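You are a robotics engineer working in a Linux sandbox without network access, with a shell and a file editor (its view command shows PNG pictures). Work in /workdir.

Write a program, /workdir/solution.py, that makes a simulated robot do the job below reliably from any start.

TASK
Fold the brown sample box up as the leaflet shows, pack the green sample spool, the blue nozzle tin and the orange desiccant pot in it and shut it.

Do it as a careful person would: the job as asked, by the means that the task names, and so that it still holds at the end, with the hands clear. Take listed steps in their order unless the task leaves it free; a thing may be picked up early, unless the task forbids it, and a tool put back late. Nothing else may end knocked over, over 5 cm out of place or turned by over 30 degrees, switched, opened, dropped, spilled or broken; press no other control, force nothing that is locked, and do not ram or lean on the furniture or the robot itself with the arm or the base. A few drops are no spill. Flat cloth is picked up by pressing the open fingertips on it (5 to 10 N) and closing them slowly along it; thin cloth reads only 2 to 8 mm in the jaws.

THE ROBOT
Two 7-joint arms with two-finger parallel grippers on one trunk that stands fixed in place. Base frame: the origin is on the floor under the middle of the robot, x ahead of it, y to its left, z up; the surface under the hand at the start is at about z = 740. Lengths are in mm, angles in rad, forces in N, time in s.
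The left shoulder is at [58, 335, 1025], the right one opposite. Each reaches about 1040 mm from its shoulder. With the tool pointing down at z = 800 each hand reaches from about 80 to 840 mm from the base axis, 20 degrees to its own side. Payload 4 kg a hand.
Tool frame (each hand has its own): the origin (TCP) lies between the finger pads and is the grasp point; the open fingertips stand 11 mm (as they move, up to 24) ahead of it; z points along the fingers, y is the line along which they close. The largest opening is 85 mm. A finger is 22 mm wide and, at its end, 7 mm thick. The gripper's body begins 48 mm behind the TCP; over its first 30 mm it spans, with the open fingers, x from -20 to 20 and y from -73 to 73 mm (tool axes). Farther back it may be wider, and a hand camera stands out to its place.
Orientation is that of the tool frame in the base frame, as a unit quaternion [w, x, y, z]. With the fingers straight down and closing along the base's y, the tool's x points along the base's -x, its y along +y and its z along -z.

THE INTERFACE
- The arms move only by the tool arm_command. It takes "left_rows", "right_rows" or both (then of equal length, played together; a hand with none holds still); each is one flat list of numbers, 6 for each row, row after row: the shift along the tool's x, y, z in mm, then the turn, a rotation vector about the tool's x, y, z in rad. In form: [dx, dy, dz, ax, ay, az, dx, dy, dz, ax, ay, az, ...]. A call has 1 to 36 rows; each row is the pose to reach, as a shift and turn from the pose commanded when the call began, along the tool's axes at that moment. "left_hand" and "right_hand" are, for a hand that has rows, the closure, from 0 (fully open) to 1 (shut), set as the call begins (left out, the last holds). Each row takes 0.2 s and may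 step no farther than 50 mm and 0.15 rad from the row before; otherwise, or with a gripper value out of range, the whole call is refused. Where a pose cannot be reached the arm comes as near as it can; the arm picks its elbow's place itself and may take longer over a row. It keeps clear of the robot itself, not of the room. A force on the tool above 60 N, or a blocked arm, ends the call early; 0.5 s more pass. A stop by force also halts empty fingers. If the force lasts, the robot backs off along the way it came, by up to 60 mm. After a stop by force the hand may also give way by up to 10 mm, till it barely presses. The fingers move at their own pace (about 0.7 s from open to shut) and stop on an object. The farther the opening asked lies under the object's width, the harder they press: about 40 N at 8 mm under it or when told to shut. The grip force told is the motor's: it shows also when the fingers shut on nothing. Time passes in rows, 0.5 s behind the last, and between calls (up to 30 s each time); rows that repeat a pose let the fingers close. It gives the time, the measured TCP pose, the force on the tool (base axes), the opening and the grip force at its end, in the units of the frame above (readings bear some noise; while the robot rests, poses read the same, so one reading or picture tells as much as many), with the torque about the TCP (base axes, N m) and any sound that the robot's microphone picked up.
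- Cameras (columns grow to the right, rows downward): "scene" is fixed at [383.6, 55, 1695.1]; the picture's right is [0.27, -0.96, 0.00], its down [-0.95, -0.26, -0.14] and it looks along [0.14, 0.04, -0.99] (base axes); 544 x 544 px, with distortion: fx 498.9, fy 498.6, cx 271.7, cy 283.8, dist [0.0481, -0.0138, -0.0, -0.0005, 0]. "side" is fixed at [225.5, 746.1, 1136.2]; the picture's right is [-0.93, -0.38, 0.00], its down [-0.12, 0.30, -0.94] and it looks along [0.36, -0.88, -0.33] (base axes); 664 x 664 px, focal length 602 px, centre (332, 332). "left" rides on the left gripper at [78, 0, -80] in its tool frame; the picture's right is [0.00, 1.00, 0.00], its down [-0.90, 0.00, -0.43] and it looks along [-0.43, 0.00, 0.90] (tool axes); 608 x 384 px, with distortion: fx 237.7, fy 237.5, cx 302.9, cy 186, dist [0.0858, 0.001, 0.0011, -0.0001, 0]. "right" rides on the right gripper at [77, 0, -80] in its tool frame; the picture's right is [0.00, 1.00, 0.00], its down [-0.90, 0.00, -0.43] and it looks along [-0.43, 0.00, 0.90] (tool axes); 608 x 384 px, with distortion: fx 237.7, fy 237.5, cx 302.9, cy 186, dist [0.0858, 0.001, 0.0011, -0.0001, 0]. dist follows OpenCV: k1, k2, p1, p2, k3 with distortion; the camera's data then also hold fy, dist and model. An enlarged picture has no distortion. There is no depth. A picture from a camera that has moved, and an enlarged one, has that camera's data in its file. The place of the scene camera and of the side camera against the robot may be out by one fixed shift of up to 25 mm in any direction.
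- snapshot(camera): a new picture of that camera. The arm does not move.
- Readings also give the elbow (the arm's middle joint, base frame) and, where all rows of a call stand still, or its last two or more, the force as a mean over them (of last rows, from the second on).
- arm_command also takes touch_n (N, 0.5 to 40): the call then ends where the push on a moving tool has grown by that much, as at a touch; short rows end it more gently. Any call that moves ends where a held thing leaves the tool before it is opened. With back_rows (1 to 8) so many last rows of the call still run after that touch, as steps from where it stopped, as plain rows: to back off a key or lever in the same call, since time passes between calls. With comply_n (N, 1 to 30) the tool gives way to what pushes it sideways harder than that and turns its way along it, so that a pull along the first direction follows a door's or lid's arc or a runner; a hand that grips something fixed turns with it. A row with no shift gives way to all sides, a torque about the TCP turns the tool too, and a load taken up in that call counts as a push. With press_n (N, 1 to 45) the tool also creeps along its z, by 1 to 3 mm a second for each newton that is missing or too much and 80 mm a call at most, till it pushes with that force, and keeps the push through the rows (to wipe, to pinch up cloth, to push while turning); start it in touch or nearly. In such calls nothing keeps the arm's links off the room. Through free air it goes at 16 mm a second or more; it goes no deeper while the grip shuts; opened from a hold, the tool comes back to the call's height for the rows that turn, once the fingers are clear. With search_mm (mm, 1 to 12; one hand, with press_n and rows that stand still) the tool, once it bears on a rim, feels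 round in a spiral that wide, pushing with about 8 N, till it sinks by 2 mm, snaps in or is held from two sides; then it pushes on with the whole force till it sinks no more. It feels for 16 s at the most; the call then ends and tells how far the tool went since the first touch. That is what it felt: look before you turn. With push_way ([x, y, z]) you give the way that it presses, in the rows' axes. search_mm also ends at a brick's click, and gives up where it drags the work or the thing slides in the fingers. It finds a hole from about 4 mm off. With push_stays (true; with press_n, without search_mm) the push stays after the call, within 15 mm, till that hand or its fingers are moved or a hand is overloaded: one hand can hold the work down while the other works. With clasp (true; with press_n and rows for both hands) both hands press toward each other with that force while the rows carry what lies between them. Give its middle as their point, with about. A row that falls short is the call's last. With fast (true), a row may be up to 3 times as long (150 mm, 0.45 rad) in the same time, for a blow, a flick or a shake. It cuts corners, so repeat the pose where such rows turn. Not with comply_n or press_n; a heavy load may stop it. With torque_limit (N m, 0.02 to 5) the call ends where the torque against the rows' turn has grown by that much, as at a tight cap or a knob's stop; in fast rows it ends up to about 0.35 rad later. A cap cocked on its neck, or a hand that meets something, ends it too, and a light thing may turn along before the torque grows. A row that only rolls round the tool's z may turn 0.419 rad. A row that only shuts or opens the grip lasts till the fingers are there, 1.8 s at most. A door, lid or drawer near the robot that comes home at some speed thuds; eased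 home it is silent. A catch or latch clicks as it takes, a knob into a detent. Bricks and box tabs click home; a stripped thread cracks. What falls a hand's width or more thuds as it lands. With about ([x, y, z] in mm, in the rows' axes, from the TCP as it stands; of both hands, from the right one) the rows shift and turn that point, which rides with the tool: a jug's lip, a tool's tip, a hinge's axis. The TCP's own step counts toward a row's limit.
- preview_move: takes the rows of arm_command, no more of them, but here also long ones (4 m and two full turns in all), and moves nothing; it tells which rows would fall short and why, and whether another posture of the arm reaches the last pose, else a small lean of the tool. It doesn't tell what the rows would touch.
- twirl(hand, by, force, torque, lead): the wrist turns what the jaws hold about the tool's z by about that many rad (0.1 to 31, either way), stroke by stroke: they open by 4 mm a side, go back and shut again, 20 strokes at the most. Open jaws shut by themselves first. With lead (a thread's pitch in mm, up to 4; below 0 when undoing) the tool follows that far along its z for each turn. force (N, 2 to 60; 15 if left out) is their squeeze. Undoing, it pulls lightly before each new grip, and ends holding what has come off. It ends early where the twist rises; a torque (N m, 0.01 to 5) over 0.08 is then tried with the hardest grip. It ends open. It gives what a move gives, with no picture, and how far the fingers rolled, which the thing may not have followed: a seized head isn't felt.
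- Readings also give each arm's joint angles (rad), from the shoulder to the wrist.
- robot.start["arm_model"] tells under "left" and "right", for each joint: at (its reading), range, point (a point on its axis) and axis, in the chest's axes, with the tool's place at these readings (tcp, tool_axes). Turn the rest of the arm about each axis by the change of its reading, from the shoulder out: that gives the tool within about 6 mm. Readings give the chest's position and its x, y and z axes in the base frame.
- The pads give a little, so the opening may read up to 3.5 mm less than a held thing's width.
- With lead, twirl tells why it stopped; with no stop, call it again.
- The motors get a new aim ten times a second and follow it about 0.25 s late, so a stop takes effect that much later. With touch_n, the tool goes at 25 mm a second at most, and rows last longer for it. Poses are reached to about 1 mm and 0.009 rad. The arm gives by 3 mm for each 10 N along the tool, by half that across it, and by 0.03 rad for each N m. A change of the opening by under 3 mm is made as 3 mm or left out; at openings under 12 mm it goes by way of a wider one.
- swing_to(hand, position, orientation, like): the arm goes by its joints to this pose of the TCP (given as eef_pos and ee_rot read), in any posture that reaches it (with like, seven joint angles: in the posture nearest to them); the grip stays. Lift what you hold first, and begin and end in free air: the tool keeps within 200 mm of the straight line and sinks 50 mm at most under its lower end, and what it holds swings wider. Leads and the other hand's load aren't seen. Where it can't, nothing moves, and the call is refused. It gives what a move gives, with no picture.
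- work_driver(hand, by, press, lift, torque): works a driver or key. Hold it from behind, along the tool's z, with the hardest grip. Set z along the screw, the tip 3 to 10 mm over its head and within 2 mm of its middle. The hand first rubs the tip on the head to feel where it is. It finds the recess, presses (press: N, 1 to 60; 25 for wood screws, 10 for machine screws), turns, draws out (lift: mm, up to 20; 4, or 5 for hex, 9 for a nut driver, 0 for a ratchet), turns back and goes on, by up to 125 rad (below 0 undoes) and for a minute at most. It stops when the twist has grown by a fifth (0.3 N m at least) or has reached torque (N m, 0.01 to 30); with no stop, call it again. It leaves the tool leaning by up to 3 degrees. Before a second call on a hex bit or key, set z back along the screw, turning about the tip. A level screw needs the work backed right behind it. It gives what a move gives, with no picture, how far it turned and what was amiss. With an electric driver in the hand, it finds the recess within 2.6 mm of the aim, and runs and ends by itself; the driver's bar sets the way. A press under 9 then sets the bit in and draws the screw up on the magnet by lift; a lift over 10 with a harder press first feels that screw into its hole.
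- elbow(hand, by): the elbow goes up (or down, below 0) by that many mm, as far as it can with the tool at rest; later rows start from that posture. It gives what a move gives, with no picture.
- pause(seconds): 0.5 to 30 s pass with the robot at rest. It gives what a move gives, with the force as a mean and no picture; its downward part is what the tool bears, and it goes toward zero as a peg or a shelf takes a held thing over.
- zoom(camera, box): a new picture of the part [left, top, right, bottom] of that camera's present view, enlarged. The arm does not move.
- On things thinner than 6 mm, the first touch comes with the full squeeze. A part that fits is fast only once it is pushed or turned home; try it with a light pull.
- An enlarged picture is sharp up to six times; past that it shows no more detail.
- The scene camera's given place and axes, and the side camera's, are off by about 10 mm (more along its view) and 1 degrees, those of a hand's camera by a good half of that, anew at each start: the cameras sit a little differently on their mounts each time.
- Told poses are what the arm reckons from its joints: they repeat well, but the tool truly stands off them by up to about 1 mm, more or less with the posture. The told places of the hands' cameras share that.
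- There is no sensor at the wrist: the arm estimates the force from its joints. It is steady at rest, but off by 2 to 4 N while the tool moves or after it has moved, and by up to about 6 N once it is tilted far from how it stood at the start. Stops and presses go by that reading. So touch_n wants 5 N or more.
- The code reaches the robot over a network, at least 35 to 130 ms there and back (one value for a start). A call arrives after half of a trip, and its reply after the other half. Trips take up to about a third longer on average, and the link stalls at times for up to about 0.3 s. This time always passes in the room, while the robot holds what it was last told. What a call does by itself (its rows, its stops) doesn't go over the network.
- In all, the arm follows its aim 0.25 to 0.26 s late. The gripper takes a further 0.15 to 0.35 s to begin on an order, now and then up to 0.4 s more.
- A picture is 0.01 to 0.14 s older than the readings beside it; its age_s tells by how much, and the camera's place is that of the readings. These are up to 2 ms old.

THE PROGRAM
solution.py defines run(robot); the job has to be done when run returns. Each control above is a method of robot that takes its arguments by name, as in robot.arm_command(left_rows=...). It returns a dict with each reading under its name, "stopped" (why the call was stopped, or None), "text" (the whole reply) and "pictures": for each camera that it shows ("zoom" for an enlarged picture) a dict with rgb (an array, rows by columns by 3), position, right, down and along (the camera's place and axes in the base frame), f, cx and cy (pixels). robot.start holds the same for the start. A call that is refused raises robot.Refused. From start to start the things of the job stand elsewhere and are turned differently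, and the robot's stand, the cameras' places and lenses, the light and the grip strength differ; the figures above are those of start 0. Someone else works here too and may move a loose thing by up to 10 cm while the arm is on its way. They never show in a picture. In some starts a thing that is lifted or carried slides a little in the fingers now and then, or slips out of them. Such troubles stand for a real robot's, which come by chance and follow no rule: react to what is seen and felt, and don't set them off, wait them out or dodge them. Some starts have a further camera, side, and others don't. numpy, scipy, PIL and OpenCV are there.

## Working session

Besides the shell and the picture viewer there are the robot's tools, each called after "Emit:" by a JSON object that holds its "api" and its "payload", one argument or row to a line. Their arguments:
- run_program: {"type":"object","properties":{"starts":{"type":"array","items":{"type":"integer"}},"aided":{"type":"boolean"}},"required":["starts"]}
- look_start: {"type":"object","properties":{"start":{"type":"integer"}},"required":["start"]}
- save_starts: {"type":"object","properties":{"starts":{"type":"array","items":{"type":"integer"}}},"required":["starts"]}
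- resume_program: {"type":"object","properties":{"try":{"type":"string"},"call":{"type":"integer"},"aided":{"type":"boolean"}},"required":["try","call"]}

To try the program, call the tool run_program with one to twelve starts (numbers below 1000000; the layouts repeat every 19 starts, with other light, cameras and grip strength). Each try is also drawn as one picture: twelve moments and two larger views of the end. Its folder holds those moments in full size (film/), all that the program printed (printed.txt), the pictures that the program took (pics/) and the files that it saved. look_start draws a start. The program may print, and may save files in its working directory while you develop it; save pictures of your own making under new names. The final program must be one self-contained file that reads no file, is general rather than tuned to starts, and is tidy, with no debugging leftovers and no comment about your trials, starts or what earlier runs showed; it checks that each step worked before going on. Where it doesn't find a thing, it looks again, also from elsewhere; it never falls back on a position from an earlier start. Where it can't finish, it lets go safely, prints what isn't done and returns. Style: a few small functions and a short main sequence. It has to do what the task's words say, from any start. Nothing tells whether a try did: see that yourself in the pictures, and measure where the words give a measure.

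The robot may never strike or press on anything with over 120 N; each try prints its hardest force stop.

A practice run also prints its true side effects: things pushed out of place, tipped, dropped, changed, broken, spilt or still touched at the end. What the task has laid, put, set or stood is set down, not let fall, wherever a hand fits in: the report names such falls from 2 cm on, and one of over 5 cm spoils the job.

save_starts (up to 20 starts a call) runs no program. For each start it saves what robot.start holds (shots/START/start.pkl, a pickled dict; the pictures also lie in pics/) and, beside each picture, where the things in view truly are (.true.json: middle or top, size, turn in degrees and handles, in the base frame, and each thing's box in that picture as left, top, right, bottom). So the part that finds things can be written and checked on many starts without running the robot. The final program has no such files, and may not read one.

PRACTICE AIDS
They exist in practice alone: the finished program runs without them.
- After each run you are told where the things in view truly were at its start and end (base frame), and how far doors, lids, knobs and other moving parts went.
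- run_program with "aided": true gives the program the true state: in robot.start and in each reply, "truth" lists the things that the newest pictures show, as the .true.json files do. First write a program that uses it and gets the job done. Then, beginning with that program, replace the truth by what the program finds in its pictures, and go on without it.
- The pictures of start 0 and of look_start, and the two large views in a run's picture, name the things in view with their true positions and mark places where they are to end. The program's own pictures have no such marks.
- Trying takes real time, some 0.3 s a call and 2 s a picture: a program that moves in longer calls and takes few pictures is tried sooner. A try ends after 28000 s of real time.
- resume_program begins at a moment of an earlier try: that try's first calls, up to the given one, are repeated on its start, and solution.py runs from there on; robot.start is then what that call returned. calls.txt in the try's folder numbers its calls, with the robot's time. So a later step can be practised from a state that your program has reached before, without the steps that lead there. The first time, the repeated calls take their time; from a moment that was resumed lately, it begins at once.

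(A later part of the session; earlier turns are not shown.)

```bash
cd /workdir; cat parts/d_steps.py
```

```text
# ---------------------------------------------------------------- folding the tray

FLOOR = 2.5         # the height at which fingertips bear on flat card
BEAR = 15.          # N with which a finger bears on an edge, so that friction lifts it
SET = 6.            # s for which a crease is held overbent, so that it stays


def chain_end(lengths, bends, short=0.):
    """Where the outer face of a chain of bent panels ends, less short: (out from the crease, up)."""
    slopes = np.cumsum(bends)
    lengths = np.r_[lengths[:-1], lengths[-1] - short]
    return np.array([lengths @ cos(slopes) + 1.5 * sin(slopes[-1]),
                     lengths @ sin(slopes) + 1.5 - 1.5 * cos(slopes[-1])])


def push(slope, along, across):
    """A force toward the crease along a panel at this slope, and across it the way it folds."""
    return across * unit(slope + 90) - along * unit(slope)


def holder_options(box, spots):
    """Ways to press on the card, at one or more points each; the hand leans only along its narrow side."""
    for spot, heading, lean in itertools.product(spots, range(0, 360, 45), (0, -10, 10, -20, 20)):
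        points = np.atleast_2d(spot) + [0, 0, FINGER * abs(sin(lean))]
        yield 0., None, [box.pose(point, heading, lean * unit(heading)) for point in points]


class Team:
    """A step in which one hand holds the card down, and answers each push, while the other works on it.

    Making a team plans the step.  Its bends are those at which the creases should rest afterward.
    """
    height, weight, openings = TRAVEL, 28., (0, 0)      # of the way in; N of the hold; of worker and holder

    def __init__(self, scene, options, holds):
        self.scene, self.arms = scene, scene.arms
        workers, holders = (ranked(ways, scene.obstacles(), self.height) for ways in (options, holds))
        least = 6
        while True:
            self.cost, room, work, hold = best_pair(workers, holders, self.mismatch, least)
            if not work:
                raise Trouble('no room for both hands')
            if scene.allows(hold, work):
                break
            unfit = next((plan for plan in (work, hold) if not scene.allows(plan)), None)
            workers, holders = ([plan for plan in plans if plan is not unfit] for plans in (workers, holders))
            least = least if unfit else room + 5
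        self.hand, self.choice, self.path = work.hand, work.choice, work.path
        self.holder, (self.spot, *self.later) = hold.hand, hold.path

    def mismatch(self, choice, hold):
        return 0.

    def holding(self, force=(0, 0, 0)):
        return pressing(self.holder, self.spot, [-force[0], -force[1], -self.weight])

    def begin(self):
        self.arms.enter(self.holder, self.spot, self.openings[1], self.height)
        self.arms.move({self.holder: [raised(self.spot, 60)]})
        self.scene.confirm()
        self.arms.move({self.holder: [raised(self.spot, 12), self.spot, self.holding()]})
        self.arms.enter(self.hand, self.path[0], self.openings[0], self.height)

    def stroke(self, steps, opening=None, holds=None):
        """Runs the working hand through (pose, force); the other stays, or goes through holds."""
        turns = lambda pose: 360 * np.round((self.path[0][3] - pose[3]) / 360)
        work = [pressing(self.hand, pose + [0, 0, 0, turns(pose), 0, 0], force) for pose, force in steps]
        self.arms.move({self.hand: work, self.holder: holds or [self.holding(force) for _, force in steps]},
                       None if opening is None else {self.hand: opening})

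    def glide(self, poses, opening=None):
        self.stroke([(pose, np.zeros(3)) for pose in poses], opening)

    def end(self):
        """Lets go, and leaves by the way that the hands came."""
        for hand, opening in zip((self.hand, self.holder), self.openings):
            if self.arms.opening(hand) < opening - 5:
                self.arms.grip(hand, opening)
        with contextlib.suppress(Trouble):
            if self.arms.away(self.hand):
                self.arms.move({self.hand: [raised(pose, self.height) for pose in (self.arms.aim[self.hand], self.path[0])]})
            self.arms.park(self.hand, height=self.height)
        if self.arms.aim[self.holder][2] < self.spot[2]:
            self.arms.move({self.holder: [self.spot]})
        self.arms.park(self.holder, self.hand, height=self.height)

    def done(self):
        return all(abs(self.scene.bends[name] - bend) < 18 for name, bend in self.bends.items())


def at_crease(crease, choice, place, force=(0, 0), tilt=0.):
    """The pose and force for shut fingers whose inner lower edge is at place, (out, up) from the crease."""
    spot, heading, lean = choice[0], choice[1], np.add(choice[2], [tilt, 0])
    axes = tool_axes([0, 0, 0, heading, *lean])
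    tip = [place[0], spot, place[1] + 7 * abs(axes[2, 1])] + FINGER * axes[:, 0] * np.sign(axes[0, 0])
    return crease.pose(tip, heading, lean), spin([force[0], 0, force[1]], crease.yaw)


class Fold(Team):
    """Folds a chain of panels about a crease whose frame has x pointing out along the flat card."""
    shares, slope, grip, force = [1], 60, 7, 8

    def __init__(self, scene, crease, spots, holds):
        self.crease, self.length = crease, sum(self.lengths)
        reach = [(self.length + 7, 0), (self.length / 2, self.length / 2), chain_end(self.lengths, self.shapes[-1], 8)]
        usable = [spot for spot in spots if not scene.brink(crease.world([self.length, spot, 0]))]
        choices = itertools.product(usable, (0, 180), itertools.product((0, -8), (0, -12, 12, -22, 22)))
        options = [(abs(choice[0]) / 25 - choice[2][0] / 2, choice, [at_crease(crease, choice, place)[0] for place in reach])
                   for choice in choices]
        super().__init__(scene, options, holder_options(scene.box, [(*hold, FLOOR) for hold in holds]))

    def mismatch(self, choice, hold):
        return abs(self.crease.local(hold[:3])[1] - choice[0]) / 12

    def trace(self, points):
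        self.stroke([at_crease(self.crease, self.choice, *point) for point in points])

    def feel_edge(self, force):
        """Bears on the flat panel's edge and sets the crease by where that is."""
        start, edge = self.length + 7, (self.length, 0)
        self.trace([((start, 10),), ((start, 0), (0, -5))])
        for _ in range(3):
            self.trace([(edge, (-force, -5))] * 2)
            miss = (self.arms.pose(self.hand) - at_crease(self.crease, self.choice, edge)[0])[:2] @ unit(self.crease.yaw)
            self.crease = self.crease.part(miss, 0, 0)
            if abs(miss) < 2:
                return
        raise Trouble('no edge where the panel should end')

    def lift(self):
        """Lifts the edge by friction, far enough to leave it standing off the table."""
        for force in (BEAR, BEAR + 3, BEAR + 6):
            self.feel_edge(force)
            points = [(chain_end(self.lengths, np.multiply(self.shares, s)), push(s, force, min(s / 6 - 2, 3)))
                      for s in np.arange(0, self.slope + 1, 5)]
            self.trace(points[:7])
            held = np.linalg.norm(self.arms.give(self.hand)) > 4
            if held:
                self.trace(points[7:])
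                self.arms.wait(2)
            (out, up), far = points[-1 if held else 6][0], self.length + 7
            self.trace([((out + 10, up + 2),), ((far, up * 0.7),), ((far, 1),)])
            if held:
                return
        raise Trouble('the edge slips off the fingers')

    def bend(self):
        """Pushes the panels through their shapes, reaching past the edge, and holds the last."""
        points = []
        for bends in self.shapes:
            slope = sum(bends)
            place = chain_end(self.lengths, bends, self.grip * (slope >= 90)) - [0, self.grip * (slope < 90)]
            points.append((np.maximum(place, [-np.inf, 1]), push(slope, 4 * max(0, cos(slope)), 4)))
        self.trace(points + [(points[-1][0], push(slope, 0, self.force))])
        self.arms.wait(SET)
        self.trace([(place,) for place, _ in points[:len(points) // 4:-1]])

    def work(self):
        if sum(max(0, self.scene.bends.get(name, 0)) for name in self.bends) < 40:
            self.lift()
        else:
            self.trace([((self.length + 7, 1),)])
        self.bend()


class Side(Fold):
    lengths, grip, force, shapes = [41.3], 8, 10, np.linspace([20], [153], 12)

    def __init__(self, scene, side):
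        sign, self.bends = SIDES[side], {f'{side} side': 88, f'{side} front ear': -24, f'{side} back ear': -24}
        super().__init__(scene, scene.box.part(91.5 * sign, 0, 90 - 90 * sign), (0, -30, 30),
                         [(-55 * sign, y) for y in (-30, 0, 30)])


class Ears(Team):
    """Swings in the two ears of a side, and sets that side upright again."""

    def __init__(self, scene, side):
        self.box, self.sign = scene.box, SIDES[side]
        self.bends = {f'{side} front ear': 86, f'{side} back ear': 86}
        leans = [(0, 0)] + [lean * unit(way) for lean in (10, 20) for way in range(0, 360, 45)]
        options = [(0., choice, [pose for end in (-1, 1) for pose in self.sweep(choice, end)[::2]])
                   for choice in itertools.product(range(0, 360, 45), leans)]
        super().__init__(scene, options, holder_options(self.box, [(-50 * self.sign, y, FLOOR) for y in (-25, 0, 25)]))

    def touching(self, choice, point, way):
        """The pose of shut fingers beside an upright panel that passes through the point and faces this way."""
        axes, (point, out) = tool_axes([0, 0, 0, choice[0], *choice[1]]), np.array([point, [*unit(way), 0]]) * [self.sign, 1, 1]
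        return self.box.pose(point + out * (1.5 + abs(out @ axes[:, :2]) @ [FINGER, 9] + 25 * max(0, out @ axes[:, 2])), *choice)

    def sweep(self, choice, end):
        """Poses that swing an ear round; the fingers roll toward its root, so as not to drag the side in."""
        return [self.touching(choice, [*[92.5, 65.7 * end] + np.interp(angle, [10, 90], [43, 28]) * unit(end * (angle + 90)), 12],
                              end * angle) for angle in np.linspace(-55, 152, 15)]

    def work(self):
        for end in (-1, 1):
            poses = self.sweep(self.choice, end)
            self.glide([raised(poses[0], 62)] + poses)
            self.arms.wait(SET)
            self.glide(poses[:7:-1] + [raised(poses[8], 62)])
        self.glide([self.touching(self.choice, [x, 0, z], 0) for x, z in ((110, 62), (110, 26), *[(88, 26)] * 3, (110, 26))])


class Front(Fold):
    """Raises the front wall with its top and the inner wall."""
    lengths, shares, slope, grip, force = [41.1, 6.8, 38.1], (0, 0.7, 0.3), 65, 16, 4
    shapes = [(0, 15, 3), (0, 24, 6), (8, 32, 10), (20, 38, 13), (35, 40, 13), (50, 40, 13), (70, 36, 12), (92, 32, 8)]
    bends = {'front wall': 49, 'wall top': 24, 'inner wall': 7}

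    def __init__(self, scene):
        super().__init__(scene, scene.box.part(0, -69, -90), (0, -20, 20), [(x, 45) for x in (-30, 0, 30)])

    def work(self):
        super().work()
        self.trace([((60, 50),)])


def drawback(opening):
    """How far the open fingertips stand behind the shut ones."""
    return 57 * (cos(5.9) - np.sqrt(1 - (opening / 114 - sin(5.9)) ** 2))


def straddling(crease, choice, place, opening, lean):
    """The pose of open jaws, leaning outward, whose inner pad ends at place, (out, up) from the crease."""
    spot, heading, aside = choice
    out, up = place + opening / 2 * unit(-lean) - drawback(opening) * unit(90 - lean)
    return crease.pose([out, spot, up], heading, (lean, aside))


class Lock(Team):
    """One hand rolls the inner wall over the ears and pinches it; the other then presses its tabs home."""
    height, openings, bends = 110., (44, 0), {'front wall': 90, 'wall top': 84, 'inner wall': 96}
    # Bends of the three creases and the hand's lean, for each opening of the jaws.
    stages = [[((30, 24, 7), 10), ((49, 24, 7), 14), ((70, 30, 15), 20), ((86, 30, 18), 25), ((86, 36, 30), 25),
               ((87, 45, 45), 25)], [((90, 55, 55), 25)], [((90, 65, 63), 22)], [((90, 74, 68), 12)], [((90, 82, 71), 2)]]

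    def __init__(self, scene):
        self.crease = scene.box.part(0, -69, -90)
        options = [(0., choice, [self.rolling(choice, *shape)[0] for stage in self.stages for shape in stage])
                   for choice in itertools.product((-35, 35), (-90, 90), (0, -10, 10))]
        holds = holder_options(scene.box, [[(x / 2, 45, FLOOR), (x, -64, 44)] for x in (-72, 72)])
        # A fingertip that leans outward would bear on the wall itself, and not drive the tabs down.
        super().__init__(scene, options, [hold for hold in holds if hold[2][0][4:] @ unit(self.crease.yaw) < 1])

    def rolling(self, choice, bends, lean):
        """The pose, force and opening that hold the panels in this shape."""
        place = chain_end(Front.lengths, bends, 8) + 7 * np.clip((180 - lean - sum(bends)) / 15, 0, 1) * unit(-lean)
        opening = 44 if sum(bends) < 180 else (1.5 - place[0]) / cos(lean)
        return straddling(self.crease, choice, place, opening, lean), [0, 0, 3 * min(0, cos(sum(bends)))], opening

    def pinch(self, opening, pull=0.):
        """Moves the jaws on the doubled wall, low down, while the hand pulls it outward."""
        width = self.arms.opening(self.hand)
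        pose = straddling(self.crease, self.choice, np.array([1.5 - width, 6]), width, 0)
        self.stroke([(pose, spin([pull, 0, 0], self.crease.yaw))] * 4, opening)

    def work(self):
        self.arms.clicks = 0
        for stage in self.stages:
            steps = [self.rolling(self.choice, *shape) for shape in stage]
            self.stroke([step[:2] for step in steps + steps[-1:] * 2], steps[-1][2])
        self.pinch(29)
        for _ in range(8):
            self.pinch(0, 14)
            if self.arms.opening(self.hand) < 12.5:
                break
            self.pinch(self.arms.opening(self.hand) + 4, 14)
        self.pinch(0)
        floor, self.spot = self.spot, self.later[0]
        self.arms.move({self.holder: [floor, raised(floor, 62), raised(self.spot, 62), self.spot, self.holding()]})
        for self.weight in (30, 36, 42, 48):
            self.pinch(15)
            if self.arms.clicks >= 2:
                return
            self.pinch(0)
        self.pinch(70)
        raise Trouble('the tabs do not click')

    def done(self):
        return self.arms.clicks >= 2 or super().done()


# ---------------------------------------------------------------- folding the lid

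class Wing(Fold):
    lengths, shapes = [31], np.linspace([20], [168], 13)

    def __init__(self, scene, side):
        sign, self.bends = SIDES[side], {f'{side} wing': 101}
        super().__init__(scene, scene.box.part(86.8 * sign, 187, 90 - 90 * sign), (0, -12, 12),
                         [(-48 * sign, y) for y in (160, 187, 210)])


class Flap(Fold):
    """Bends the flap only so far that it springs against the front wall, which keeps the lid shut."""
    lengths, shapes, bends = [32.4], np.linspace([20], [95], 13), {'flap': 59}

    def __init__(self, scene):
        super().__init__(scene, scene.box.part(0, 238, 90), (0, -40, 40), [(x, 135) for x in (-50, 0, 50)])


BACK = 41.2         # the back wall's height


class Back(Team):
    """One hand holds a side wall; the other swings the back wall up by a wing, which keeps the lid straight."""
    height, weight, openings, bends = 185., 0., (30, 24), {'back wall': 40}

    def __init__(self, scene):
        self.crease = scene.box.part(0, 69, 90)
        options = [(0., choice, [self.on_wing(choice, bend) for bend in (0, 45, 90)])
                   for choice in itertools.product((-85.5, 85.5), (0, 180))]
        holds = [(0., None, [scene.box.pose([x, -28, 24], heading, (0, -lean))])
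                 for x, heading, lean in itertools.product((-91.5, 91.5), (-90, 90), (20, 35))]
        super().__init__(scene, options, holds)

    def on_wing(self, choice, bend, off=0.):
        """The pose of jaws on a wing when the back wall stands at this angle, or drawn off it."""
        spot, heading = choice
        lean = 42 - 0.8 * bend
        out, up = chain_end([BACK + 62], [bend]) + 18 * unit(bend + 90) + off * unit(90 - lean)
        return self.crease.pose([out, spot, up], heading, (lean, 0))

    def work(self):
        swing = lambda bends: [self.on_wing(self.choice, bend) for bend in bends]
        self.arms.grip(self.holder, 0)
        self.glide(swing([0]))
        self.glide(swing([0] * 4), 0)
        self.glide(swing(range(0, 91, 6)))
        self.arms.wait(SET)
        self.glide(swing(range(90, 50, -6)))
        self.glide(swing([54] * 4), 30)
        self.glide([self.on_wing(self.choice, 54, 40)])


class Shut(Team):
    """One hand rolls the lid over; the other backs the front wall, then tucks the flap in."""
    height, weight, bends = 185., 0., {'back wall': 87, 'lid': 92, 'flap': 89}
    # Bends of the back wall and the lid, how far from its crease the lid is pushed, the hand's lean and its push.
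    roll = [(16, 0, 145, 45, 0), (20, 0, 104, 45, 0), (40, 0, 104, 45, 0), (55, 4, 100, 45, 0), (70, 8, 100, 40, 0),
            (72, 8, 36, 35, 0), (80, 9, 36, 28, 1), (90, 12, 36, 20, 2), (90, 25, 36, 15, 4), (90, 40, 36, 10, 4),
            (90, 52, 36, 8, 4), (89, 66, 36, 8, 4)]
    follow = [(89, 68, 36, 8, 6), (89, 70, 36, 8, 8), (88, 73, 36, 6, 9), (88, 78, 36, 2, 9), *[(88, 86, 36, 0, 12)] * 3]
    # The way of the other finger, (out, up) from the front wall's foot, and its lean; it ends in step with follow.
    tuck = [((12, 28), 20), ((3, 28), 20), ((16, 36), 0), ((16, 74), 0), ((7, 74), 0), ((1, 60), 0), ((-5, 50), 0),
            *[((-10, 46), 0)] * 5]

    def __init__(self, scene):
        self.crease, self.front = scene.box.part(0, 69, 90), scene.box.part(0, -69, -90)
        options = [(0., (0, 0, (0, aside)), [self.closing((0, 0, (0, aside)), *shape)[0] for shape in self.roll[::2] + self.follow[-1:]])
                   for aside in (0, -10, 10)]
        super().__init__(scene, options, [(0., None, [at_crease(self.front, (0, 0, (lean, aside)), place)[0] for place, lean in self.tuck])
                                          for aside in (0, -10, 10)])

    def closing(self, choice, wall, lid, reach, tilt, force):
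        return at_crease(self.crease, choice, chain_end([BACK, reach], [wall, lid]), push(wall + lid, 0, force), tilt)

    def close(self, shapes, holds=None):
        self.stroke([self.closing(self.choice, *shape) for shape in shapes], holds=holds)

    def tuck_in(self, deeper):
        """Bends the flap in while the lid comes down, and tells whether it has passed the front wall."""
        inward = -np.r_[unit(self.front.yaw), 0]
        self.close(self.roll[-1:], self.later[1:4])
        self.close(self.follow, [pressing(self.holder, pose + [*deeper * inward, 0, 0, 0], 5 * inward) for pose in self.later[4:]])
        passed = self.arms.pose(self.hand)[2] < self.closing(self.choice, *self.follow[-1])[0][2] + 1
        self.arms.move({self.holder: [self.later[4], self.later[1]]}) if passed else self.close(self.roll[-1:], [self.later[1]])
        return passed

    def work(self):
        self.spot = self.later[0]
        self.close(self.roll)
        self.scene.bends.update({'back wall': 46, 'lid': 38})       # where the lid would spring back to
        if not any(map(self.tuck_in, (0, 6, 12))):
            raise Trouble('the flap does not go in')
        self.close([(90, 60, 40, 8, 0), (90, 78, 100, 8, 0), (90, 86, 100, 8, 2), *[(90, 88, 102, 8, 3)] * 3])
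        self.height = TRAVEL

    def done(self):
        return super().done() and not self.scene.in_sight
```

```bash
cd /workdir; cat parts/a_geom.py parts/b_arms.py
```

```text
"""Folds the sample box, packs it and shuts it.

Lengths are in mm, angles in degrees, and heights count from the table top.  The box
frame has its origin in the middle of the box's floor, x to the right, y toward the lid.
A pose is [x, y, z, heading, lean x, lean y]: the tip of the shut fingers, the side
that the hand's camera is on, and the way that the hand leans over from upright.
"""
import contextlib
import copy
import itertools
import re
from collections import namedtuple

import cv2
import numpy as np
from scipy.optimize import least_squares
from scipy.spatial.transform import Rotation

HANDS = ('left', 'right')
TABLE = 740.
TIP = 24.           # the shut fingertips stand this far ahead of the TCP
FINGER = 11.        # half the width of a finger


class Trouble(Exception):
    """A step did not go as planned."""


# ---------------------------------------------------------------- geometry

def sin(angle):
    return np.sin(np.radians(angle))


def cos(angle):
    return np.cos(np.radians(angle))


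def wrap(angle):
    return (angle + 180) % 360 - 180


def bearing(vector):
    return np.degrees(np.arctan2(vector[..., 1], vector[..., 0]))


def unit(angle):
    return np.array([cos(angle), sin(angle)])


def spin(points, angle):
    """Points turned about the upright axis."""
    points = np.array(points, float)
    points[..., :2] = points[..., :2] @ np.array([unit(angle), unit(angle + 90)])
    return points


def tool_axes(poses):
    """The tool's axes, as columns, for one pose or many."""
    heading, lean_x, lean_y = np.radians(np.asarray(poses, float)[..., 3:]).T
    zero = 0 * heading
    lean = Rotation.from_rotvec(np.transpose([-lean_y, lean_x, zero]))
    return (lean * Rotation.from_rotvec(np.transpose([zero, zero, heading]))).as_matrix() * [1, -1, -1]


def raised(pose, height):
    return np.r_[pose[:2], max(pose[2], height), pose[3:]]


def refine(path, step=45., turn=8.):
    """The path cut into pieces no longer than step and turn, without its first pose."""
    pieces = []
    for a, b in zip(path[:-1], path[1:]):
        d = b - a
        n = int(max(np.linalg.norm(d[:3]) / step, (abs(d[3]) + np.linalg.norm(d[4:])) / turn)) + 1
        pieces.append(np.linspace(a, b, n + 1)[1:])
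    return np.concatenate(pieces)


class Frame:
    """A place and a heading on the table."""

    def __init__(self, x, y, yaw):
        self.origin, self.yaw = np.array([x, y, 0.]), yaw

    def world(self, points):
        return self.origin + spin(points, self.yaw)

    def local(self, points):
        return spin(np.asarray(points) - self.origin, -self.yaw)

    def part(self, x, y, yaw):
        """The frame that stands at x, y and yaw in this one."""
        return Frame(*self.world([x, y, 0])[:2], self.yaw + yaw)

    def near(self, other, mm):
        """Whether no part of the box would lie much farther apart than this in the two frames."""
        return np.linalg.norm(self.origin - other.origin) + 2 * abs(wrap(self.yaw - other.yaw)) < mm

    def pose(self, point, heading, lean=(0, 0)):
        return np.r_[self.world(point), self.yaw + heading, spin(lean, self.yaw)]
# ---------------------------------------------------------------- the arms

SHOULDER = {'left': np.array([58., 335., 285.]), 'right': np.array([58., -335., 285.])}
PARK = {'left': np.array([350., 400., 170.]), 'right': np.array([350., -400., 170.])}
UPPER_ARM, FOREARM, WRIST = 420.8, 314.3, 333.5
ELBOW_UP = 0, 0.2, 0, 2.1, 0, 0.9       # the first six joints of a parked arm
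TRAVEL = 95.        # the fingertips cross the work at this height
# Balls that cover a hand: place in the tool's axes, from the fingertips, radius, and shift along y as it opens.
HAND = np.array([[x, y * side, -z, radius, share * side] for side in (-1, 1) for x, y, z, radius, share in
                 [(-5, 3, 7, 7, .5), (5, 3, 7, 7, .5), (0, 3, 22, 11, .5), (0, 8, 38, 13, .5), (0, 24, 52, 18, .4),
                  (0, 46, 76, 21, .1), (56, 25, 162, 23, 0)]]
                + [[0, 0, -80, 30, 0], [-36, 0, -116, 24, 0], [80, 0, -108, 24, 0], [52, 0, -130, 14, 0]]
                + [[0, 0, -z, 40, 0] for z in range(115, 270, 30)] + [[0, 0, -300, 46, 0], [0, 0, -WRIST, 50, 0]])
RADII = np.r_[HAND[:, 3], [52, 56, 60, 60, 60, 60, 64, 64]]


def outreach(hand, poses):
    """From the shoulder to the wrist."""
    return poses[..., :3] - WRIST * tool_axes(poses)[..., 2] - SHOULDER[hand]


def twist(hand, poses):
    """How far the wrist is turned from the middle of its range."""
    return poses[..., 3] - bearing(outreach(hand, poses))


def unwound(hand, path):
    """The path, with the whole turns that keep the wrist nearest to the middle of its range."""
    path = np.array(path, float)
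    path[..., 3] -= 360 * np.round(np.mean(twist(hand, path)) / 360)
    return path


def arm_balls(hand, poses, opening=0.):
    """The middles of the balls that cover the hand and its arm, at each pose."""
    out = outreach(hand, poses)
    span = np.linalg.norm(out, axis=1, keepdims=True)
    along = out / span
    side = np.cross([0, 0, 1], along)
    side /= np.linalg.norm(side, axis=1, keepdims=True)
    foot = np.minimum((UPPER_ARM ** 2 - FOREARM ** 2 + span ** 2) / (2 * span), UPPER_ARM)
    swivel = -0.07 * twist(hand, poses)[:, None] - SHOULDER[hand][1] / 48
    elbow = along * foot + np.sqrt(UPPER_ARM ** 2 - foot ** 2) * (
        cos(swivel) * np.cross(along, side) + sin(swivel) * side)
    arm = [out + (elbow - out) * t for t in np.arange(1, 8) / 7] + [elbow * 0.75]
    places = HAND[:, :3] + np.outer(HAND[:, 4], [0, opening, 0])
    fingers = poses[:, None, :3] + np.einsum('nij,mj->nmi', tool_axes(poses), places)
    return np.concatenate([fingers, SHOULDER[hand] + np.stack(arm, 1)], 1)


def gap(balls, others, radii):
    """The least room between an arm's balls and other balls."""
    a, b = balls.reshape(-1, 3), others.reshape(-1, 3)
    squares = (a * a).sum(1)[:, None] + (b * b).sum(1) - 2 * a @ b.T
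    return (np.sqrt(abs(squares)) - np.resize(RADII, len(a))[:, None] - np.resize(radii, len(b))).min()


def compliance(hand, pose):
    """The matrix that tells by how many mm the fingertips give for each newton."""
    out = outreach(hand, pose)
    span = np.linalg.norm(out)
    give = span / 850 * np.outer([0.39, 0, 1], [0.39, 0, 1]) + np.diag([0.74, span / 620, 0])
    return spin(spin(give, bearing(out)).T, bearing(out))


def pressing(hand, pose, force):
    """The aim that makes fingertips at this pose push with this force."""
    return pose + np.r_[compliance(hand, pose) @ force, 0, 0, 0]


def parked(hand, pose):
    """The pose at the side from which the hand comes to this one, and to which it returns."""
    return np.r_[PARK[hand], bearing(PARK[hand] - SHOULDER[hand]) + 0.85 * twist(hand, pose), 0, 0]


def way_in(hand, pose, height=TRAVEL):
    return [raised(parked(hand, pose), height), raised(pose, height), pose]


class Arms:
    """Moves the hands through poses and keeps the latest readings."""

    def __init__(self, robot):
        self.robot, self.reading, self.clicks, self.aim = robot, robot.start, 0, {}
        for hand, sense in zip(HANDS, (-1, 1)):
            wrist = np.degrees(self.reading[hand + '_joint angles'][6])
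            self.aim[hand] = np.array([0, 0, 0, sense * wrist, 0, 0])
            self.aim[hand] = self.pose(hand)

    def pose(self, hand):
        """Where the hand is measured to be."""
        axes = Rotation.from_quat(np.roll(self.reading[hand + '_ee_rot'], -1)).as_matrix()
        tip = self.reading[hand + '_eef_pos'] + TIP * axes[:, 2] - [0, 0, TABLE]
        lean = np.degrees(np.arccos(np.clip(-axes[2, 2], -1, 1))) * unit(bearing(-axes[:, 2]))
        upright = tool_axes([0, 0, 0, 0, *lean]).T @ axes[:, 0]
        near = self.aim[hand][3]
        return np.r_[tip, near + wrap(-bearing(upright) - near), lean]

    def give(self, hand):
        """How far the hand is pushed off its aim: a measure of the force on it."""
        return (self.pose(hand) - self.aim[hand])[:3]

    def opening(self, hand):
        return self.reading[hand + '_gripper_width']

    def call(self, control, **arguments):
        try:
            self.reading = getattr(self.robot, control)(**arguments)
        except self.robot.Refused as refusal:
            raise Trouble(refusal) from None
        self.clicks += ''.join(re.findall('heard:.*', self.reading['text'])).count('click')
        return self.reading

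    def rows(self, hand, poses):
        start, axes = tool_axes(self.aim[hand]), tool_axes(poses)
        shift = poses[:, :3] - TIP * axes[..., 2] - (self.aim[hand][:3] - TIP * start[:, 2])
        return np.c_[shift @ start, Rotation.from_matrix(start.T @ axes).as_rotvec()].ravel().tolist()

    def move(self, paths, openings=None, step=45., carrying=False, **options):
        """Runs each hand through its poses, all in the same calls."""
        paths = {h: refine(np.vstack([self.aim[h], p]), step) for h, p in paths.items()}
        count = max(map(len, paths.values()))
        paths = {h: np.vstack([p] + [p[-1]] * (count - len(p))) for h, p in paths.items()}
        grips = {h + '_hand': 1 - mm / 85 for h, mm in (openings or {}).items()}
        while count:
            turned = np.max([abs(p[:, 3:] - self.aim[h][3:]).sum(1) for h, p in paths.items()], 0)
            n = min(36, count, *np.flatnonzero(turned > 165))
            rows = {h + '_rows': self.rows(h, p[:n]) for h, p in paths.items()}
            self.call('arm_command', **rows, **grips, **options)
            self.aim.update({h: p[n - 1] for h, p in paths.items()})
            stop = self.reading['stopped'] or ''
            short = re.search(r'(\w+) hand out of reach.*?row (\d+)', self.reading['text'])
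            if short and not stop:
                self.aim.update({h: p[int(short[2]) - 1] for h, p in paths.items()}, **{short[1]: self.pose(short[1])})
                raise Trouble('a pose is out of reach')
            if stop:
                self.aim.update({h: self.pose(h) for h in paths})
                if carrying or 'left the tool' not in stop:
                    raise Trouble(stop)
                done = int(re.search(r'row (\d+)', stop)[1]) - 1
                return self.move({h: p[done:] for h, p in paths.items()}, openings, step, **options)
            paths, count = {h: p[n:] for h, p in paths.items()}, count - n

    def grip(self, hand, opening):
        self.move({hand: [self.aim[hand]] * 2}, {hand: opening})

    def wait(self, seconds):
        self.call('pause', seconds=seconds)

    def away(self, hand):
        return np.linalg.norm(self.aim[hand][:2] - PARK[hand][:2]) > 5

    def park(self, *hands, height=TRAVEL):
        """Lifts the hands and takes them to the sides, one after the other; one that is hindered tries again later."""
        for hand in filter(self.away, hands * 3):
            with contextlib.suppress(Trouble):
                self.move({hand: way_in(hand, self.aim[hand], height)[1::-1]})
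                self.settle(hand)
        if any(map(self.away, hands)):
            raise Trouble('a hand cannot get clear')

    def settle(self, hand):
        """Gives a parked arm that has gone over its shoulder, or is off its aim, its usual posture again."""
        joints, axes = self.reading[hand + '_joint angles'], tool_axes(self.aim[hand])
        if joints[1] < 0 or np.linalg.norm(self.give(hand)) > 2.5:
            self.call('swing_to', hand=hand, position=(self.aim[hand][:3] - TIP * axes[:, 2] + [0, 0, TABLE]).tolist(),
                      orientation=np.roll(Rotation.from_matrix(axes).as_quat(), 1).tolist(), like=[*ELBOW_UP, joints[6]])

    def can_follow(self, *plans):
        """Whether the robot finds that parked hands, coming in one after the other, reach all of their plans."""
        ways = [refine(np.array([self.aim[plan.hand], *way_in(plan.hand, plan.path[0], plan.height)]), 400, 60) for plan in plans]
        count, rows = sum(map(len, ways)), {}
        for index, (plan, way) in enumerate(zip(plans, ways)):
            way = np.vstack([self.aim[plan.hand]] * sum(map(len, ways[:index])) + [way] + [way[-1]] * 36)[:count]
            steps = np.linspace(0, len(plan.path) - 1, min(36 - count, 16)).round().astype(int) * (plan is plans[-1])
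            rows[plan.hand + '_rows'] = self.rows(plan.hand, np.vstack([way, plan.path[steps]]))
        with contextlib.suppress(self.robot.Refused):
            return 'short by' not in self.robot.preview_move(**rows)['text']

    def enter(self, hand, pose, opening=0., height=TRAVEL):
        """Brings a parked hand to above the pose."""
        self.move({hand: way_in(hand, pose, height)[:2]}, {hand: opening})


def strain(hand, path, obstacles):
    """How awkward the path is for this arm; infinite where it can't be done."""
    wrists = outreach(hand, path)
    span = np.linalg.norm(wrists, axis=1)
    room = gap(arm_balls(hand, path), obstacles[:, :3], obstacles[:, 3])
    if span.max() > 715 or span.min() < 280 or room < 0 or path[:, 0].min() < 200:
        return np.inf
    return (max(0, span.max() - 660) ** 2 / 150 + max(0, 12 - room) + np.linalg.norm(path[:, 4:], axis=1).max() / 3
            + (abs(twist(hand, path)).max() / 120) ** 4 + span.max() / 200 + max(0, 200 - wrists[:, 0].min()) ** 2 / 200)


Plan = namedtuple('Plan', 'cost hand choice path height balls')


def ranked(options, obstacles, height=TRAVEL):
    """Plans for either hand from options, (cost, choice, path), the easiest first."""
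    plans = []
    for (cost, choice, path), hand in itertools.product(options, HANDS):
        path = unwound(hand, path)
        cost += strain(hand, path, obstacles)
        if np.isfinite(cost):
            sweep = [refine(np.array(way_in(hand, path[0], height)), 45, 30), refine(np.vstack([path[0], path]), 40, 10)]
            plans.append(Plan(cost, hand, choice, path, height, arm_balls(hand, np.vstack(sweep))))
    if not plans:
        raise Trouble('no hand can get there')
    return sorted(plans, key=lambda plan: plan.cost)


def best_pair(workers, holders, mismatch, least):
    """The working and holding hand that go best together with more than the least room: cost, room and both plans."""
    best = np.inf, 0, None, None
    for work in workers:
        for hold in holders:
            if work.cost + hold.cost >= best[0]:
                break
            cost = work.cost + hold.cost + mismatch(work.choice, hold.path[0])
            if hold.hand != work.hand and cost < best[0]:
                room = gap(work.balls, arm_balls(hold.hand, hold.path), RADII)
                cost += max(0, 35 - room) ** 2 / 40 if room > least else np.inf
                if cost < best[0]:
                    best = cost, room, work, hold
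    return best
```

```bash
cd /workdir; cat parts/c_zscene.py parts/e_main.py
```

```text
# ---------------------------------------------------------------- the scene

class Scene:
    """Where the box and the items are, how the box is folded, and where the table is clear."""

    def __init__(self, arms):
        self.arms, self.lenses = arms, {camera: Lens() for camera in ('scene', *HANDS)}
        self.box, self.bends, self.top = Frame(520, 0, 0), {}, None
        self.items, self.in_sight, self.stowed = {}, {}, set()

    def view(self, camera):
        return View(self.arms.robot.snapshot(camera=camera)['pictures'][camera], self.lenses[camera])

    def close_up(self, wide):
        """The box, enlarged out of the scene camera's view."""
        pixels = wide.pixels(self.box.world(np.vstack([self.corners(), self.corners() * [1, 1, 0]])))
        half = min(np.ptp(pixels, axis=0).max() / 2 + 22, len(wide.known) / 2 - 1)
        middle = np.clip((pixels.min(0) + pixels.max(0)) / 2, half, len(wide.known) - half)
        reply = self.arms.robot.zoom(camera='scene', box=np.r_[middle - half, middle + half].astype(int).tolist())
        return View(reply['pictures']['zoom'], self.lenses['scene'])

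    def hand_views(self, hand, target):
        """Pictures of a place from two spots and from opposite sides, which tell the hand camera's errors."""
        toward = target[:2] - SHOULDER[hand][:2]
        spot = SHOULDER[hand][:2] + toward * min(1, 580 / np.linalg.norm(toward))
        now, views = self.arms.aim[hand][3], []
        poses = sorted((unwound(hand, np.r_[spot, 260, self.box.yaw + heading, 0, 0]) for heading in (0, 180)),
                       key=lambda pose: abs(pose[3] - now))
        for pose in [poses[0] + [*170 * unit(bearing(PARK[hand][:2] - spot)), 0, 0, 0, 0]] + poses:
            self.arms.move({hand: [pose] * 3}, {hand: 85})
            views.append(self.view(hand))
        self.arms.park(hand)
        return views

    def corners(self):
        return np.concatenate(list(folded(self.bends).values()), 1).reshape(-1, 3)

    def sighting(self, view, stray, turn=0, aims={}):
        """The frame, near the box's, in which it best covers the card in this view, and how well."""
        return match(view, brown, folded({**self.bends, **aims}).values(), self.box.origin, stray,
                     self.box.yaw + np.arange(-turn, turn + 1, 4))

    def locate(self, view, stray, turn, aims={}):
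        """The box's frame as this view shows it, or None."""
        frame, score = self.sighting(view, stray, turn, aims)
        return fit_box([view], frame, {**self.bends, **aims}) if score > 0.3 else None

    def survey(self):
        """Finds the flat blank, and on it the errors of all cameras; then the items and the clear part of the table."""
        for _ in range(3):
            wide = self.view('scene')
            rough = self.box = self.locate(wide, 300, 180) or self.box
            close = self.close_up(wide)
            views = [view for hand in HANDS for view in self.hand_views(hand, rough.world([0, 90, 0]))]
            self.box = self.locate(views[1], 300, 180) or rough
            self.lenses['scene'].error[3:] += wide.camera()[1] @ (self.box.origin - rough.origin)
            self.box = fit_box([close] + views, self.box, {}, [lens.error for lens in self.lenses.values()])
            if all(self.sighting(view, 4)[1] > 0.75 for view in (close, views[2], views[5])):
                items = self.find_items(wide, self.box.world([0, 55, 0])[:2] + [[-400], [400]])
                self.top = clear_top(wide, self.box, items)
                return self.look()
            self.lenses = {camera: Lens() for camera in self.lenses}
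        raise Trouble('the flat box is not to be found')

    def find_items(self, view, area=None):
        """The items that stand in the oblong between these corners, or on the clear table and a little to its left."""
        area = self.top + [[-10, -10], [0, 120]] if area is None else area
        middle, size = Frame(*area.mean(0), 0), np.ptp(area, axis=0)
        hands = [ball + prism(disc(radius + 5), -radius, radius) for hand, pose in self.arms.aim.items()
                 for ball, radius in zip(arm_balls(hand, pose[None], self.arms.opening(hand))[0], HAND[:, 3])]
        view.known = np.max([view.known, view.cover(Frame(0, 0, 0), hands), 1 - view.cover(middle, [prism(oblong(*size), 0, 0)])], 0)
        found = {name: find_item(view, item, item.far, middle.origin, size.max() / 2) for name, item in ITEMS.items()}
        return {name: frame for name, frame in found.items() if frame}

    def search(self, name):
        """Looks with the hands' cameras for an item that the scene camera doesn't show."""
        for hand in HANDS:
            for view in self.hand_views(hand, self.top.mean(0)):
                view.known[215:] = 1        # the hand's own fingers
                found = self.find_items(view)
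                if name in found:
                    return self.items.setdefault(name, found[name])
        raise Trouble(f'the {name} is not to be found')

    def look(self, aims={}):
        """Finds the box and the items afresh, and how far the creases named in aims have come toward them."""
        wide = self.view('scene')
        guess = max(({}, aims), key=lambda shape: self.sighting(wide, 130, 24, shape)[1]) if aims else {}
        box = self.locate(wide, 130, 24, guess) or self.locate(wide, 350, 180, guess)
        if not box:
            raise Trouble('the box is out of sight')
        self.box = box
        close = self.close_up(wide)
        self.box = fit_box([close], self.box, {**self.bends, **guess})
        if aims:
            self.bends = fit_bends(close, self.box, self.bends, aims)
            self.box = fit_box([close], self.box, self.bends)
        self.in_sight = self.find_items(wide)
        self.items = {name: self.box.part(*ITEMS[name].place, 90) for name in self.stowed} | self.in_sight

    def confirm(self):
        """Makes sure, with a hand about to come down, that the box is still in its place."""
        view = self.view('scene')
        if self.sighting(view, 130, 12)[1] > self.sighting(view, 4)[1] + 0.1:
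            raise Trouble('the box has been moved')

    def packed(self, name):
        return name in self.items and all(abs(self.box.local(self.items[name].origin)[:2]) < (75, 52))

    def placed(self, name):
        """Whether the item lies in the tray so that it leaves room for the others and for the lid."""
        (length, width, _), place = ITEMS[name][:2]
        return self.packed(name) and all(abs(self.box.local(self.items[name].origin)[:2] - place) < (8, 18)) and (
            length == width or abs(cos(self.items[name].yaw - self.box.yaw)) < 0.25)

    def balls(self, names):
        """Balls that cover these items."""
        return [[*self.items[name].world([x, 0, size[2] / 2]), size[1] / 2 + 2] for name in names
                for size in [ITEMS[name].size] for x in np.unique(np.array([-0.7, 0.7]) * (size[0] - size[1]))]

    def obstacles(self, but=None):
        """Balls that cover the loose items, and a huge one for all that stands behind the clear part of the table."""
        loose = [name for name in self.items if name != but and not self.packed(name)]
        return np.array(self.balls(loose) + [[self.top[1, 0] + 9000, 0, 0, 9000]])

    def allows(self, *plans):
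        """Whether the robot agrees to these plans; in a scene without arms, steps are only rehearsed."""
        return not self.arms or self.arms.can_follow(*plans)

    def brink(self, point):
        """Whether a finger that feels along the table toward this point might catch on something."""
        (front, right), (_, left) = self.top
        return abs(point[0] - front) < 10 or not right + 32 < point[1] < left - 32

    def passable(self, frames):
        """Whether the box can slide through these frames without running into anything."""
        hull = cv2.convexHull(np.float32(self.corners()[:, :2]))
        (_, right), (back, left) = self.top

        def room(frame):
            x, y, _ = frame.world(np.c_[hull[:, 0], 0 * hull[:, 0, 0]]).T
            return np.array([back - x.max(), y.min() - right, left - y.max()] + [
                -cv2.pointPolygonTest(hull, frame.local(ball[:3])[:2], True) - ball[3] for ball in self.obstacles()[:-1]])

        return np.all([room(frame) for frame in frames] >= np.minimum(room(self.box) - 1, 8))
# ---------------------------------------------------------------- moving things

class Solo:
    """A step for one hand.  Making it plans it."""
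    bends = {}

    def __init__(self, scene, options, but=None):
        self.scene, self.arms = scene, scene.arms
        plan = next(filter(scene.allows, ranked(options, scene.obstacles(but))[:30]), None)
        if not plan:
            raise Trouble('no hand can get there')
        self.cost, self.hand, self.choice, self.path = plan[:4]

    def end(self):
        self.arms.park(self.hand)


def grasp(frame, size, heading, lean, height=0.):
    """The pose and opening of jaws that hold an item standing in this frame, at this height."""
    width = size[heading % 180 == 0]
    up = 5 + FINGER * abs(sin(lean)) - drawback(width)
    aside = (up - size[2] / 2) * np.tan(np.radians(lean))
    return frame.pose([*aside * unit(heading), up + height], heading, lean * unit(heading)), width


def walls(box):
    """Small balls that cover the tray's walls."""
    corners = [(44, 69), (91.5, 66), (91.5, -66), (-91.5, -66), (-91.5, 66), (-44, 69)]
    rim = refine(np.pad(corners, [(0, 0), (0, 4)]), 8)[:, :3]
    return [[*box.world(point + [0, 0, z]), 3] for point in rim for z in (10, 25, 40)]


class Pack(Solo):
    """Picks an item up and sets it down at its place in the tray."""

    def __init__(self, scene, name, steady):
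        self.name, self.item, (size, place, *_) = name, scene.items[name], ITEMS[name]
        self.steady, self.slack, options = steady, 12 if scene.packed(name) else 22, []
        obstacles = np.array(scene.balls(set(scene.items) - {name}) + walls(scene.box))
        for heading, lean, turn in itertools.product(range(0, 360, 15), (0, -12, 12, -24, 24), (0, 180)):
            if size[0] == size[1] or heading % 90 == 0:
                goal = scene.box.part(*place, turn + (90 if size[0] != size[1] else -heading))
                (pick, width), (put, _) = grasp(self.item, size, heading, lean), grasp(goal, size, heading, lean, 3)
                put[3] = pick[3] + wrap(put[3] - pick[3])
                room = gap(arm_balls('left', np.array([pick, raised(pick, 30)]), width + self.slack), obstacles[:, :3], obstacles[:, 3])
                path = [pick, pick + [0, 0, 49, 0, 0, 0], put + [0, 0, 46, 0, 0, 0], put]
                options.append((abs(put[3] - pick[3]) / 90 + max(0, 8 - room) * 2 if room > -4 else np.inf, width, path))
        super().__init__(scene, options, name)

    def begin(self):
        """Hovers over the item and makes sure of it with the hand's camera; steady, it has been seen there twice."""
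        self.arms.enter(self.hand, self.path[0], self.choice + self.slack)
        self.arms.move({self.hand: [self.path[1]] * 2})
        item = find_item(self.scene.view(self.hand), ITEMS[self.name], ITEMS[self.name].near, self.item.origin, 14)
        if item and np.linalg.norm(item.origin - self.item.origin) < 11:
            self.path[:2, :3] += (item.origin - self.item.origin) / 2
        elif not self.steady:
            raise Trouble(f'the {self.name} has been moved')

    def work(self):
        pick, up, over, put = self.path
        self.scene.stowed.discard(self.name)
        self.arms.move({self.hand: [up, pick]})
        self.arms.grip(self.hand, self.choice - 6)
        if abs(self.arms.opening(self.hand) - self.choice + 1) > 4:
            raise Trouble(f'the {self.name} is not in the fingers')
        self.arms.move({self.hand: [up, over]}, step=30, carrying=True)
        self.scene.confirm()
        self.arms.move({self.hand: [put + [0, 0, 8, 0, 0, 0], put]}, step=30, carrying=True)
        self.scene.stowed.add(self.name)

    def end(self):
        """Lets go; an item that is still up in the fingers goes back to where it stood first."""
        pick, up, _, put = self.path
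        aim = self.arms.aim[self.hand]
        if aim[2] > put[2] + 4 and abs(self.arms.opening(self.hand) - self.choice + 1) < 4:
            with contextlib.suppress(Trouble):
                self.arms.move({self.hand: [raised(aim, up[2]), up, pick]}, step=30)
        self.arms.grip(self.hand, max(self.choice + 12, self.arms.opening(self.hand)))
        super().end()

    def done(self):
        return self.scene.placed(self.name)


class Slide(Solo):
    """Slides the box through these frames: the tray by its front wall, the flat blank under the fingertips."""

    def __init__(self, scene, frames):
        self.goal, self.tray = frames[-1], scene.bends.get('inner wall', 0) > 70
        if self.tray:
            options = [(0., None, [frame.pose([0, -65.6, 15], heading) for frame in frames]) for heading in (0, 180)]
        else:
            options = holder_options(scene.box, [[scene.box.local(frame.world([0, 35, FLOOR])) for frame in frames]])
        super().__init__(scene, options)

    def begin(self):
        self.arms.enter(self.hand, self.path[0], 30 * self.tray)
        self.arms.move({self.hand: [raised(self.path[0], 60)]})
        self.scene.confirm()

    def work(self):
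        self.arms.move({self.hand: [raised(self.path[0], 12), self.path[0]]})
        self.arms.grip(self.hand, 0)
        self.scene.box = self.goal
        path = [pressing(self.hand, pose, [0, 0, 0 if self.tray else -15]) for pose in self.path]
        self.arms.move({self.hand: path + [self.path[-1]]}, step=20, carrying=True)

    def end(self):
        self.arms.grip(self.hand, 30 * self.tray)
        super().end()

    def done(self):
        return self.scene.box.near(self.goal, 30)


def route(box, x, y, yaw):
    """Frames that lead from the box's to this one, turning about the middle of the open box."""
    start, goal = box.part(0, 100, 0), Frame(x, y, box.yaw + wrap(yaw - box.yaw)).part(0, 100, 0)
    way = np.linspace([*start.origin[:2], start.yaw], [*goal.origin[:2], goal.yaw], 16)
    return [Frame(*values).part(0, -100, 0) for values in way]


def blank_routes(scene):
    """Ways to drag the blank a little, each with what speaks against it."""
    for shift in itertools.product(range(-180, 61, 20), range(-120, 121, 30)):
        x, y = scene.box.origin[:2] + shift
        if x > scene.top[0, 0] + 95:
            yield 10 * any(shift) + np.hypot(*shift) / 12 + np.hypot(x - 480, y) / 15, route(scene.box, x, y, scene.box.yaw)


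def tray_routes(scene):
    """Ways to turn the tray so that its lid lies to the left, where both hands reach all of it."""
    for x, y, yaw in itertools.product(scene.top[0, 0] + np.arange(80, 300, 25), range(-140, 61, 25), (-12, 0)):
        yield np.hypot(x - min(490, scene.top[1, 0] - 270), y + 30) / 10, route(scene.box, x, y, yaw)


def make_room(scene, steps, routes):
    """Slides the box, if that helps, to where these steps are easiest."""
    trial, rated = copy.copy(scene), []
    trial.arms = None
    for cost, frames in sorted(routes(scene), key=lambda option: option[0]):
        if len(rated) < 4 and scene.passable(frames):
            trial.box = frames[-1]
            trial.items = {name: frame for name, frame in scene.items.items() if not scene.packed(name)}
            try:
                cost += Slide(scene, frames).cost / 2 + sum(kind(trial, *details).cost for kind, *details in steps)
                rated.append((cost, frames))
            except Trouble:
                pass
    if not rated:
        raise Trouble('there is no place where the hands can do that')
    frames = min(rated, key=lambda option: option[0])[1]
    if not frames[-1].near(scene.box, 1):
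        attempt(scene, Slide(scene, frames))


# ---------------------------------------------------------------- the job

TRAY = [(Side, 'left'), (Side, 'right'), (Ears, 'left'), (Ears, 'right'), (Front,), (Lock,)]
LID = [(Wing, 'left'), (Wing, 'right'), (Flap,), (Back,), (Shut,)]


def attempt(scene, step):
    """Does a step, clears the hands and looks whether it has worked."""
    try:
        step.begin()
        step.work()
    except Trouble as trouble:
        print(f'{type(step).__name__}: {trouble}')
    with contextlib.suppress(Trouble):
        step.end()
    scene.arms.park(*HANDS)
    scene.look(step.bends)
    if step.done():
        scene.bends.update(step.bends)
        return True


def work_through(scene, steps, routes):
    """Does these steps in their order, with the box where there is room for them."""
    make_room(scene, steps, routes)
    for index, (kind, *details) in enumerate(steps):
        for _ in range(4):
            try:
                step = kind(scene, *details)
            except Trouble:
                make_room(scene, steps[index:], routes)
                continue
            if attempt(scene, step):
                break
        else:
            raise Trouble(f'the step {kind.__name__} {" ".join(details)} keeps failing')


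def pack(scene, name):
    """Packs an item; if it comes to lie off its place, it is set right as far as the fingers fit in."""
    seen = []
    try:
        while not scene.placed(name):
            if len(seen) == 6:
                raise Trouble(f'the {name} does not get to its place')
            seen.append(scene.items.get(name) or scene.search(name))
            attempt(scene, Pack(scene, name, any(seen[-1].near(frame, 4) for frame in seen[:-1])))
    except Trouble:
        if not scene.packed(name):
            raise


def shortfall(scene):
    """What is not done."""
    done = {'folding the tray': scene.bends.get('inner wall', 0) > 78,
            **{f'packing the {name}': scene.packed(name) for name in ITEMS},
            'shutting the lid': scene.bends.get('lid', 0) > 78}
    return ', '.join(part for part in done if not done[part])


def run(robot):
    arms = Arms(robot)
    scene = Scene(arms)
    try:
        arms.park(*HANDS)
        scene.survey()
        work_through(scene, TRAY, blank_routes)
        for name in ITEMS:
            pack(scene, name)
        work_through(scene, LID, tray_routes)
        print('The box is folded, packed and shut.')
    except Trouble as trouble:
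        with contextlib.suppress(Trouble):
            arms.park(*HANDS)
        print(f'Stopped, as {trouble}. Not done: {shortfall(scene)}.')
```

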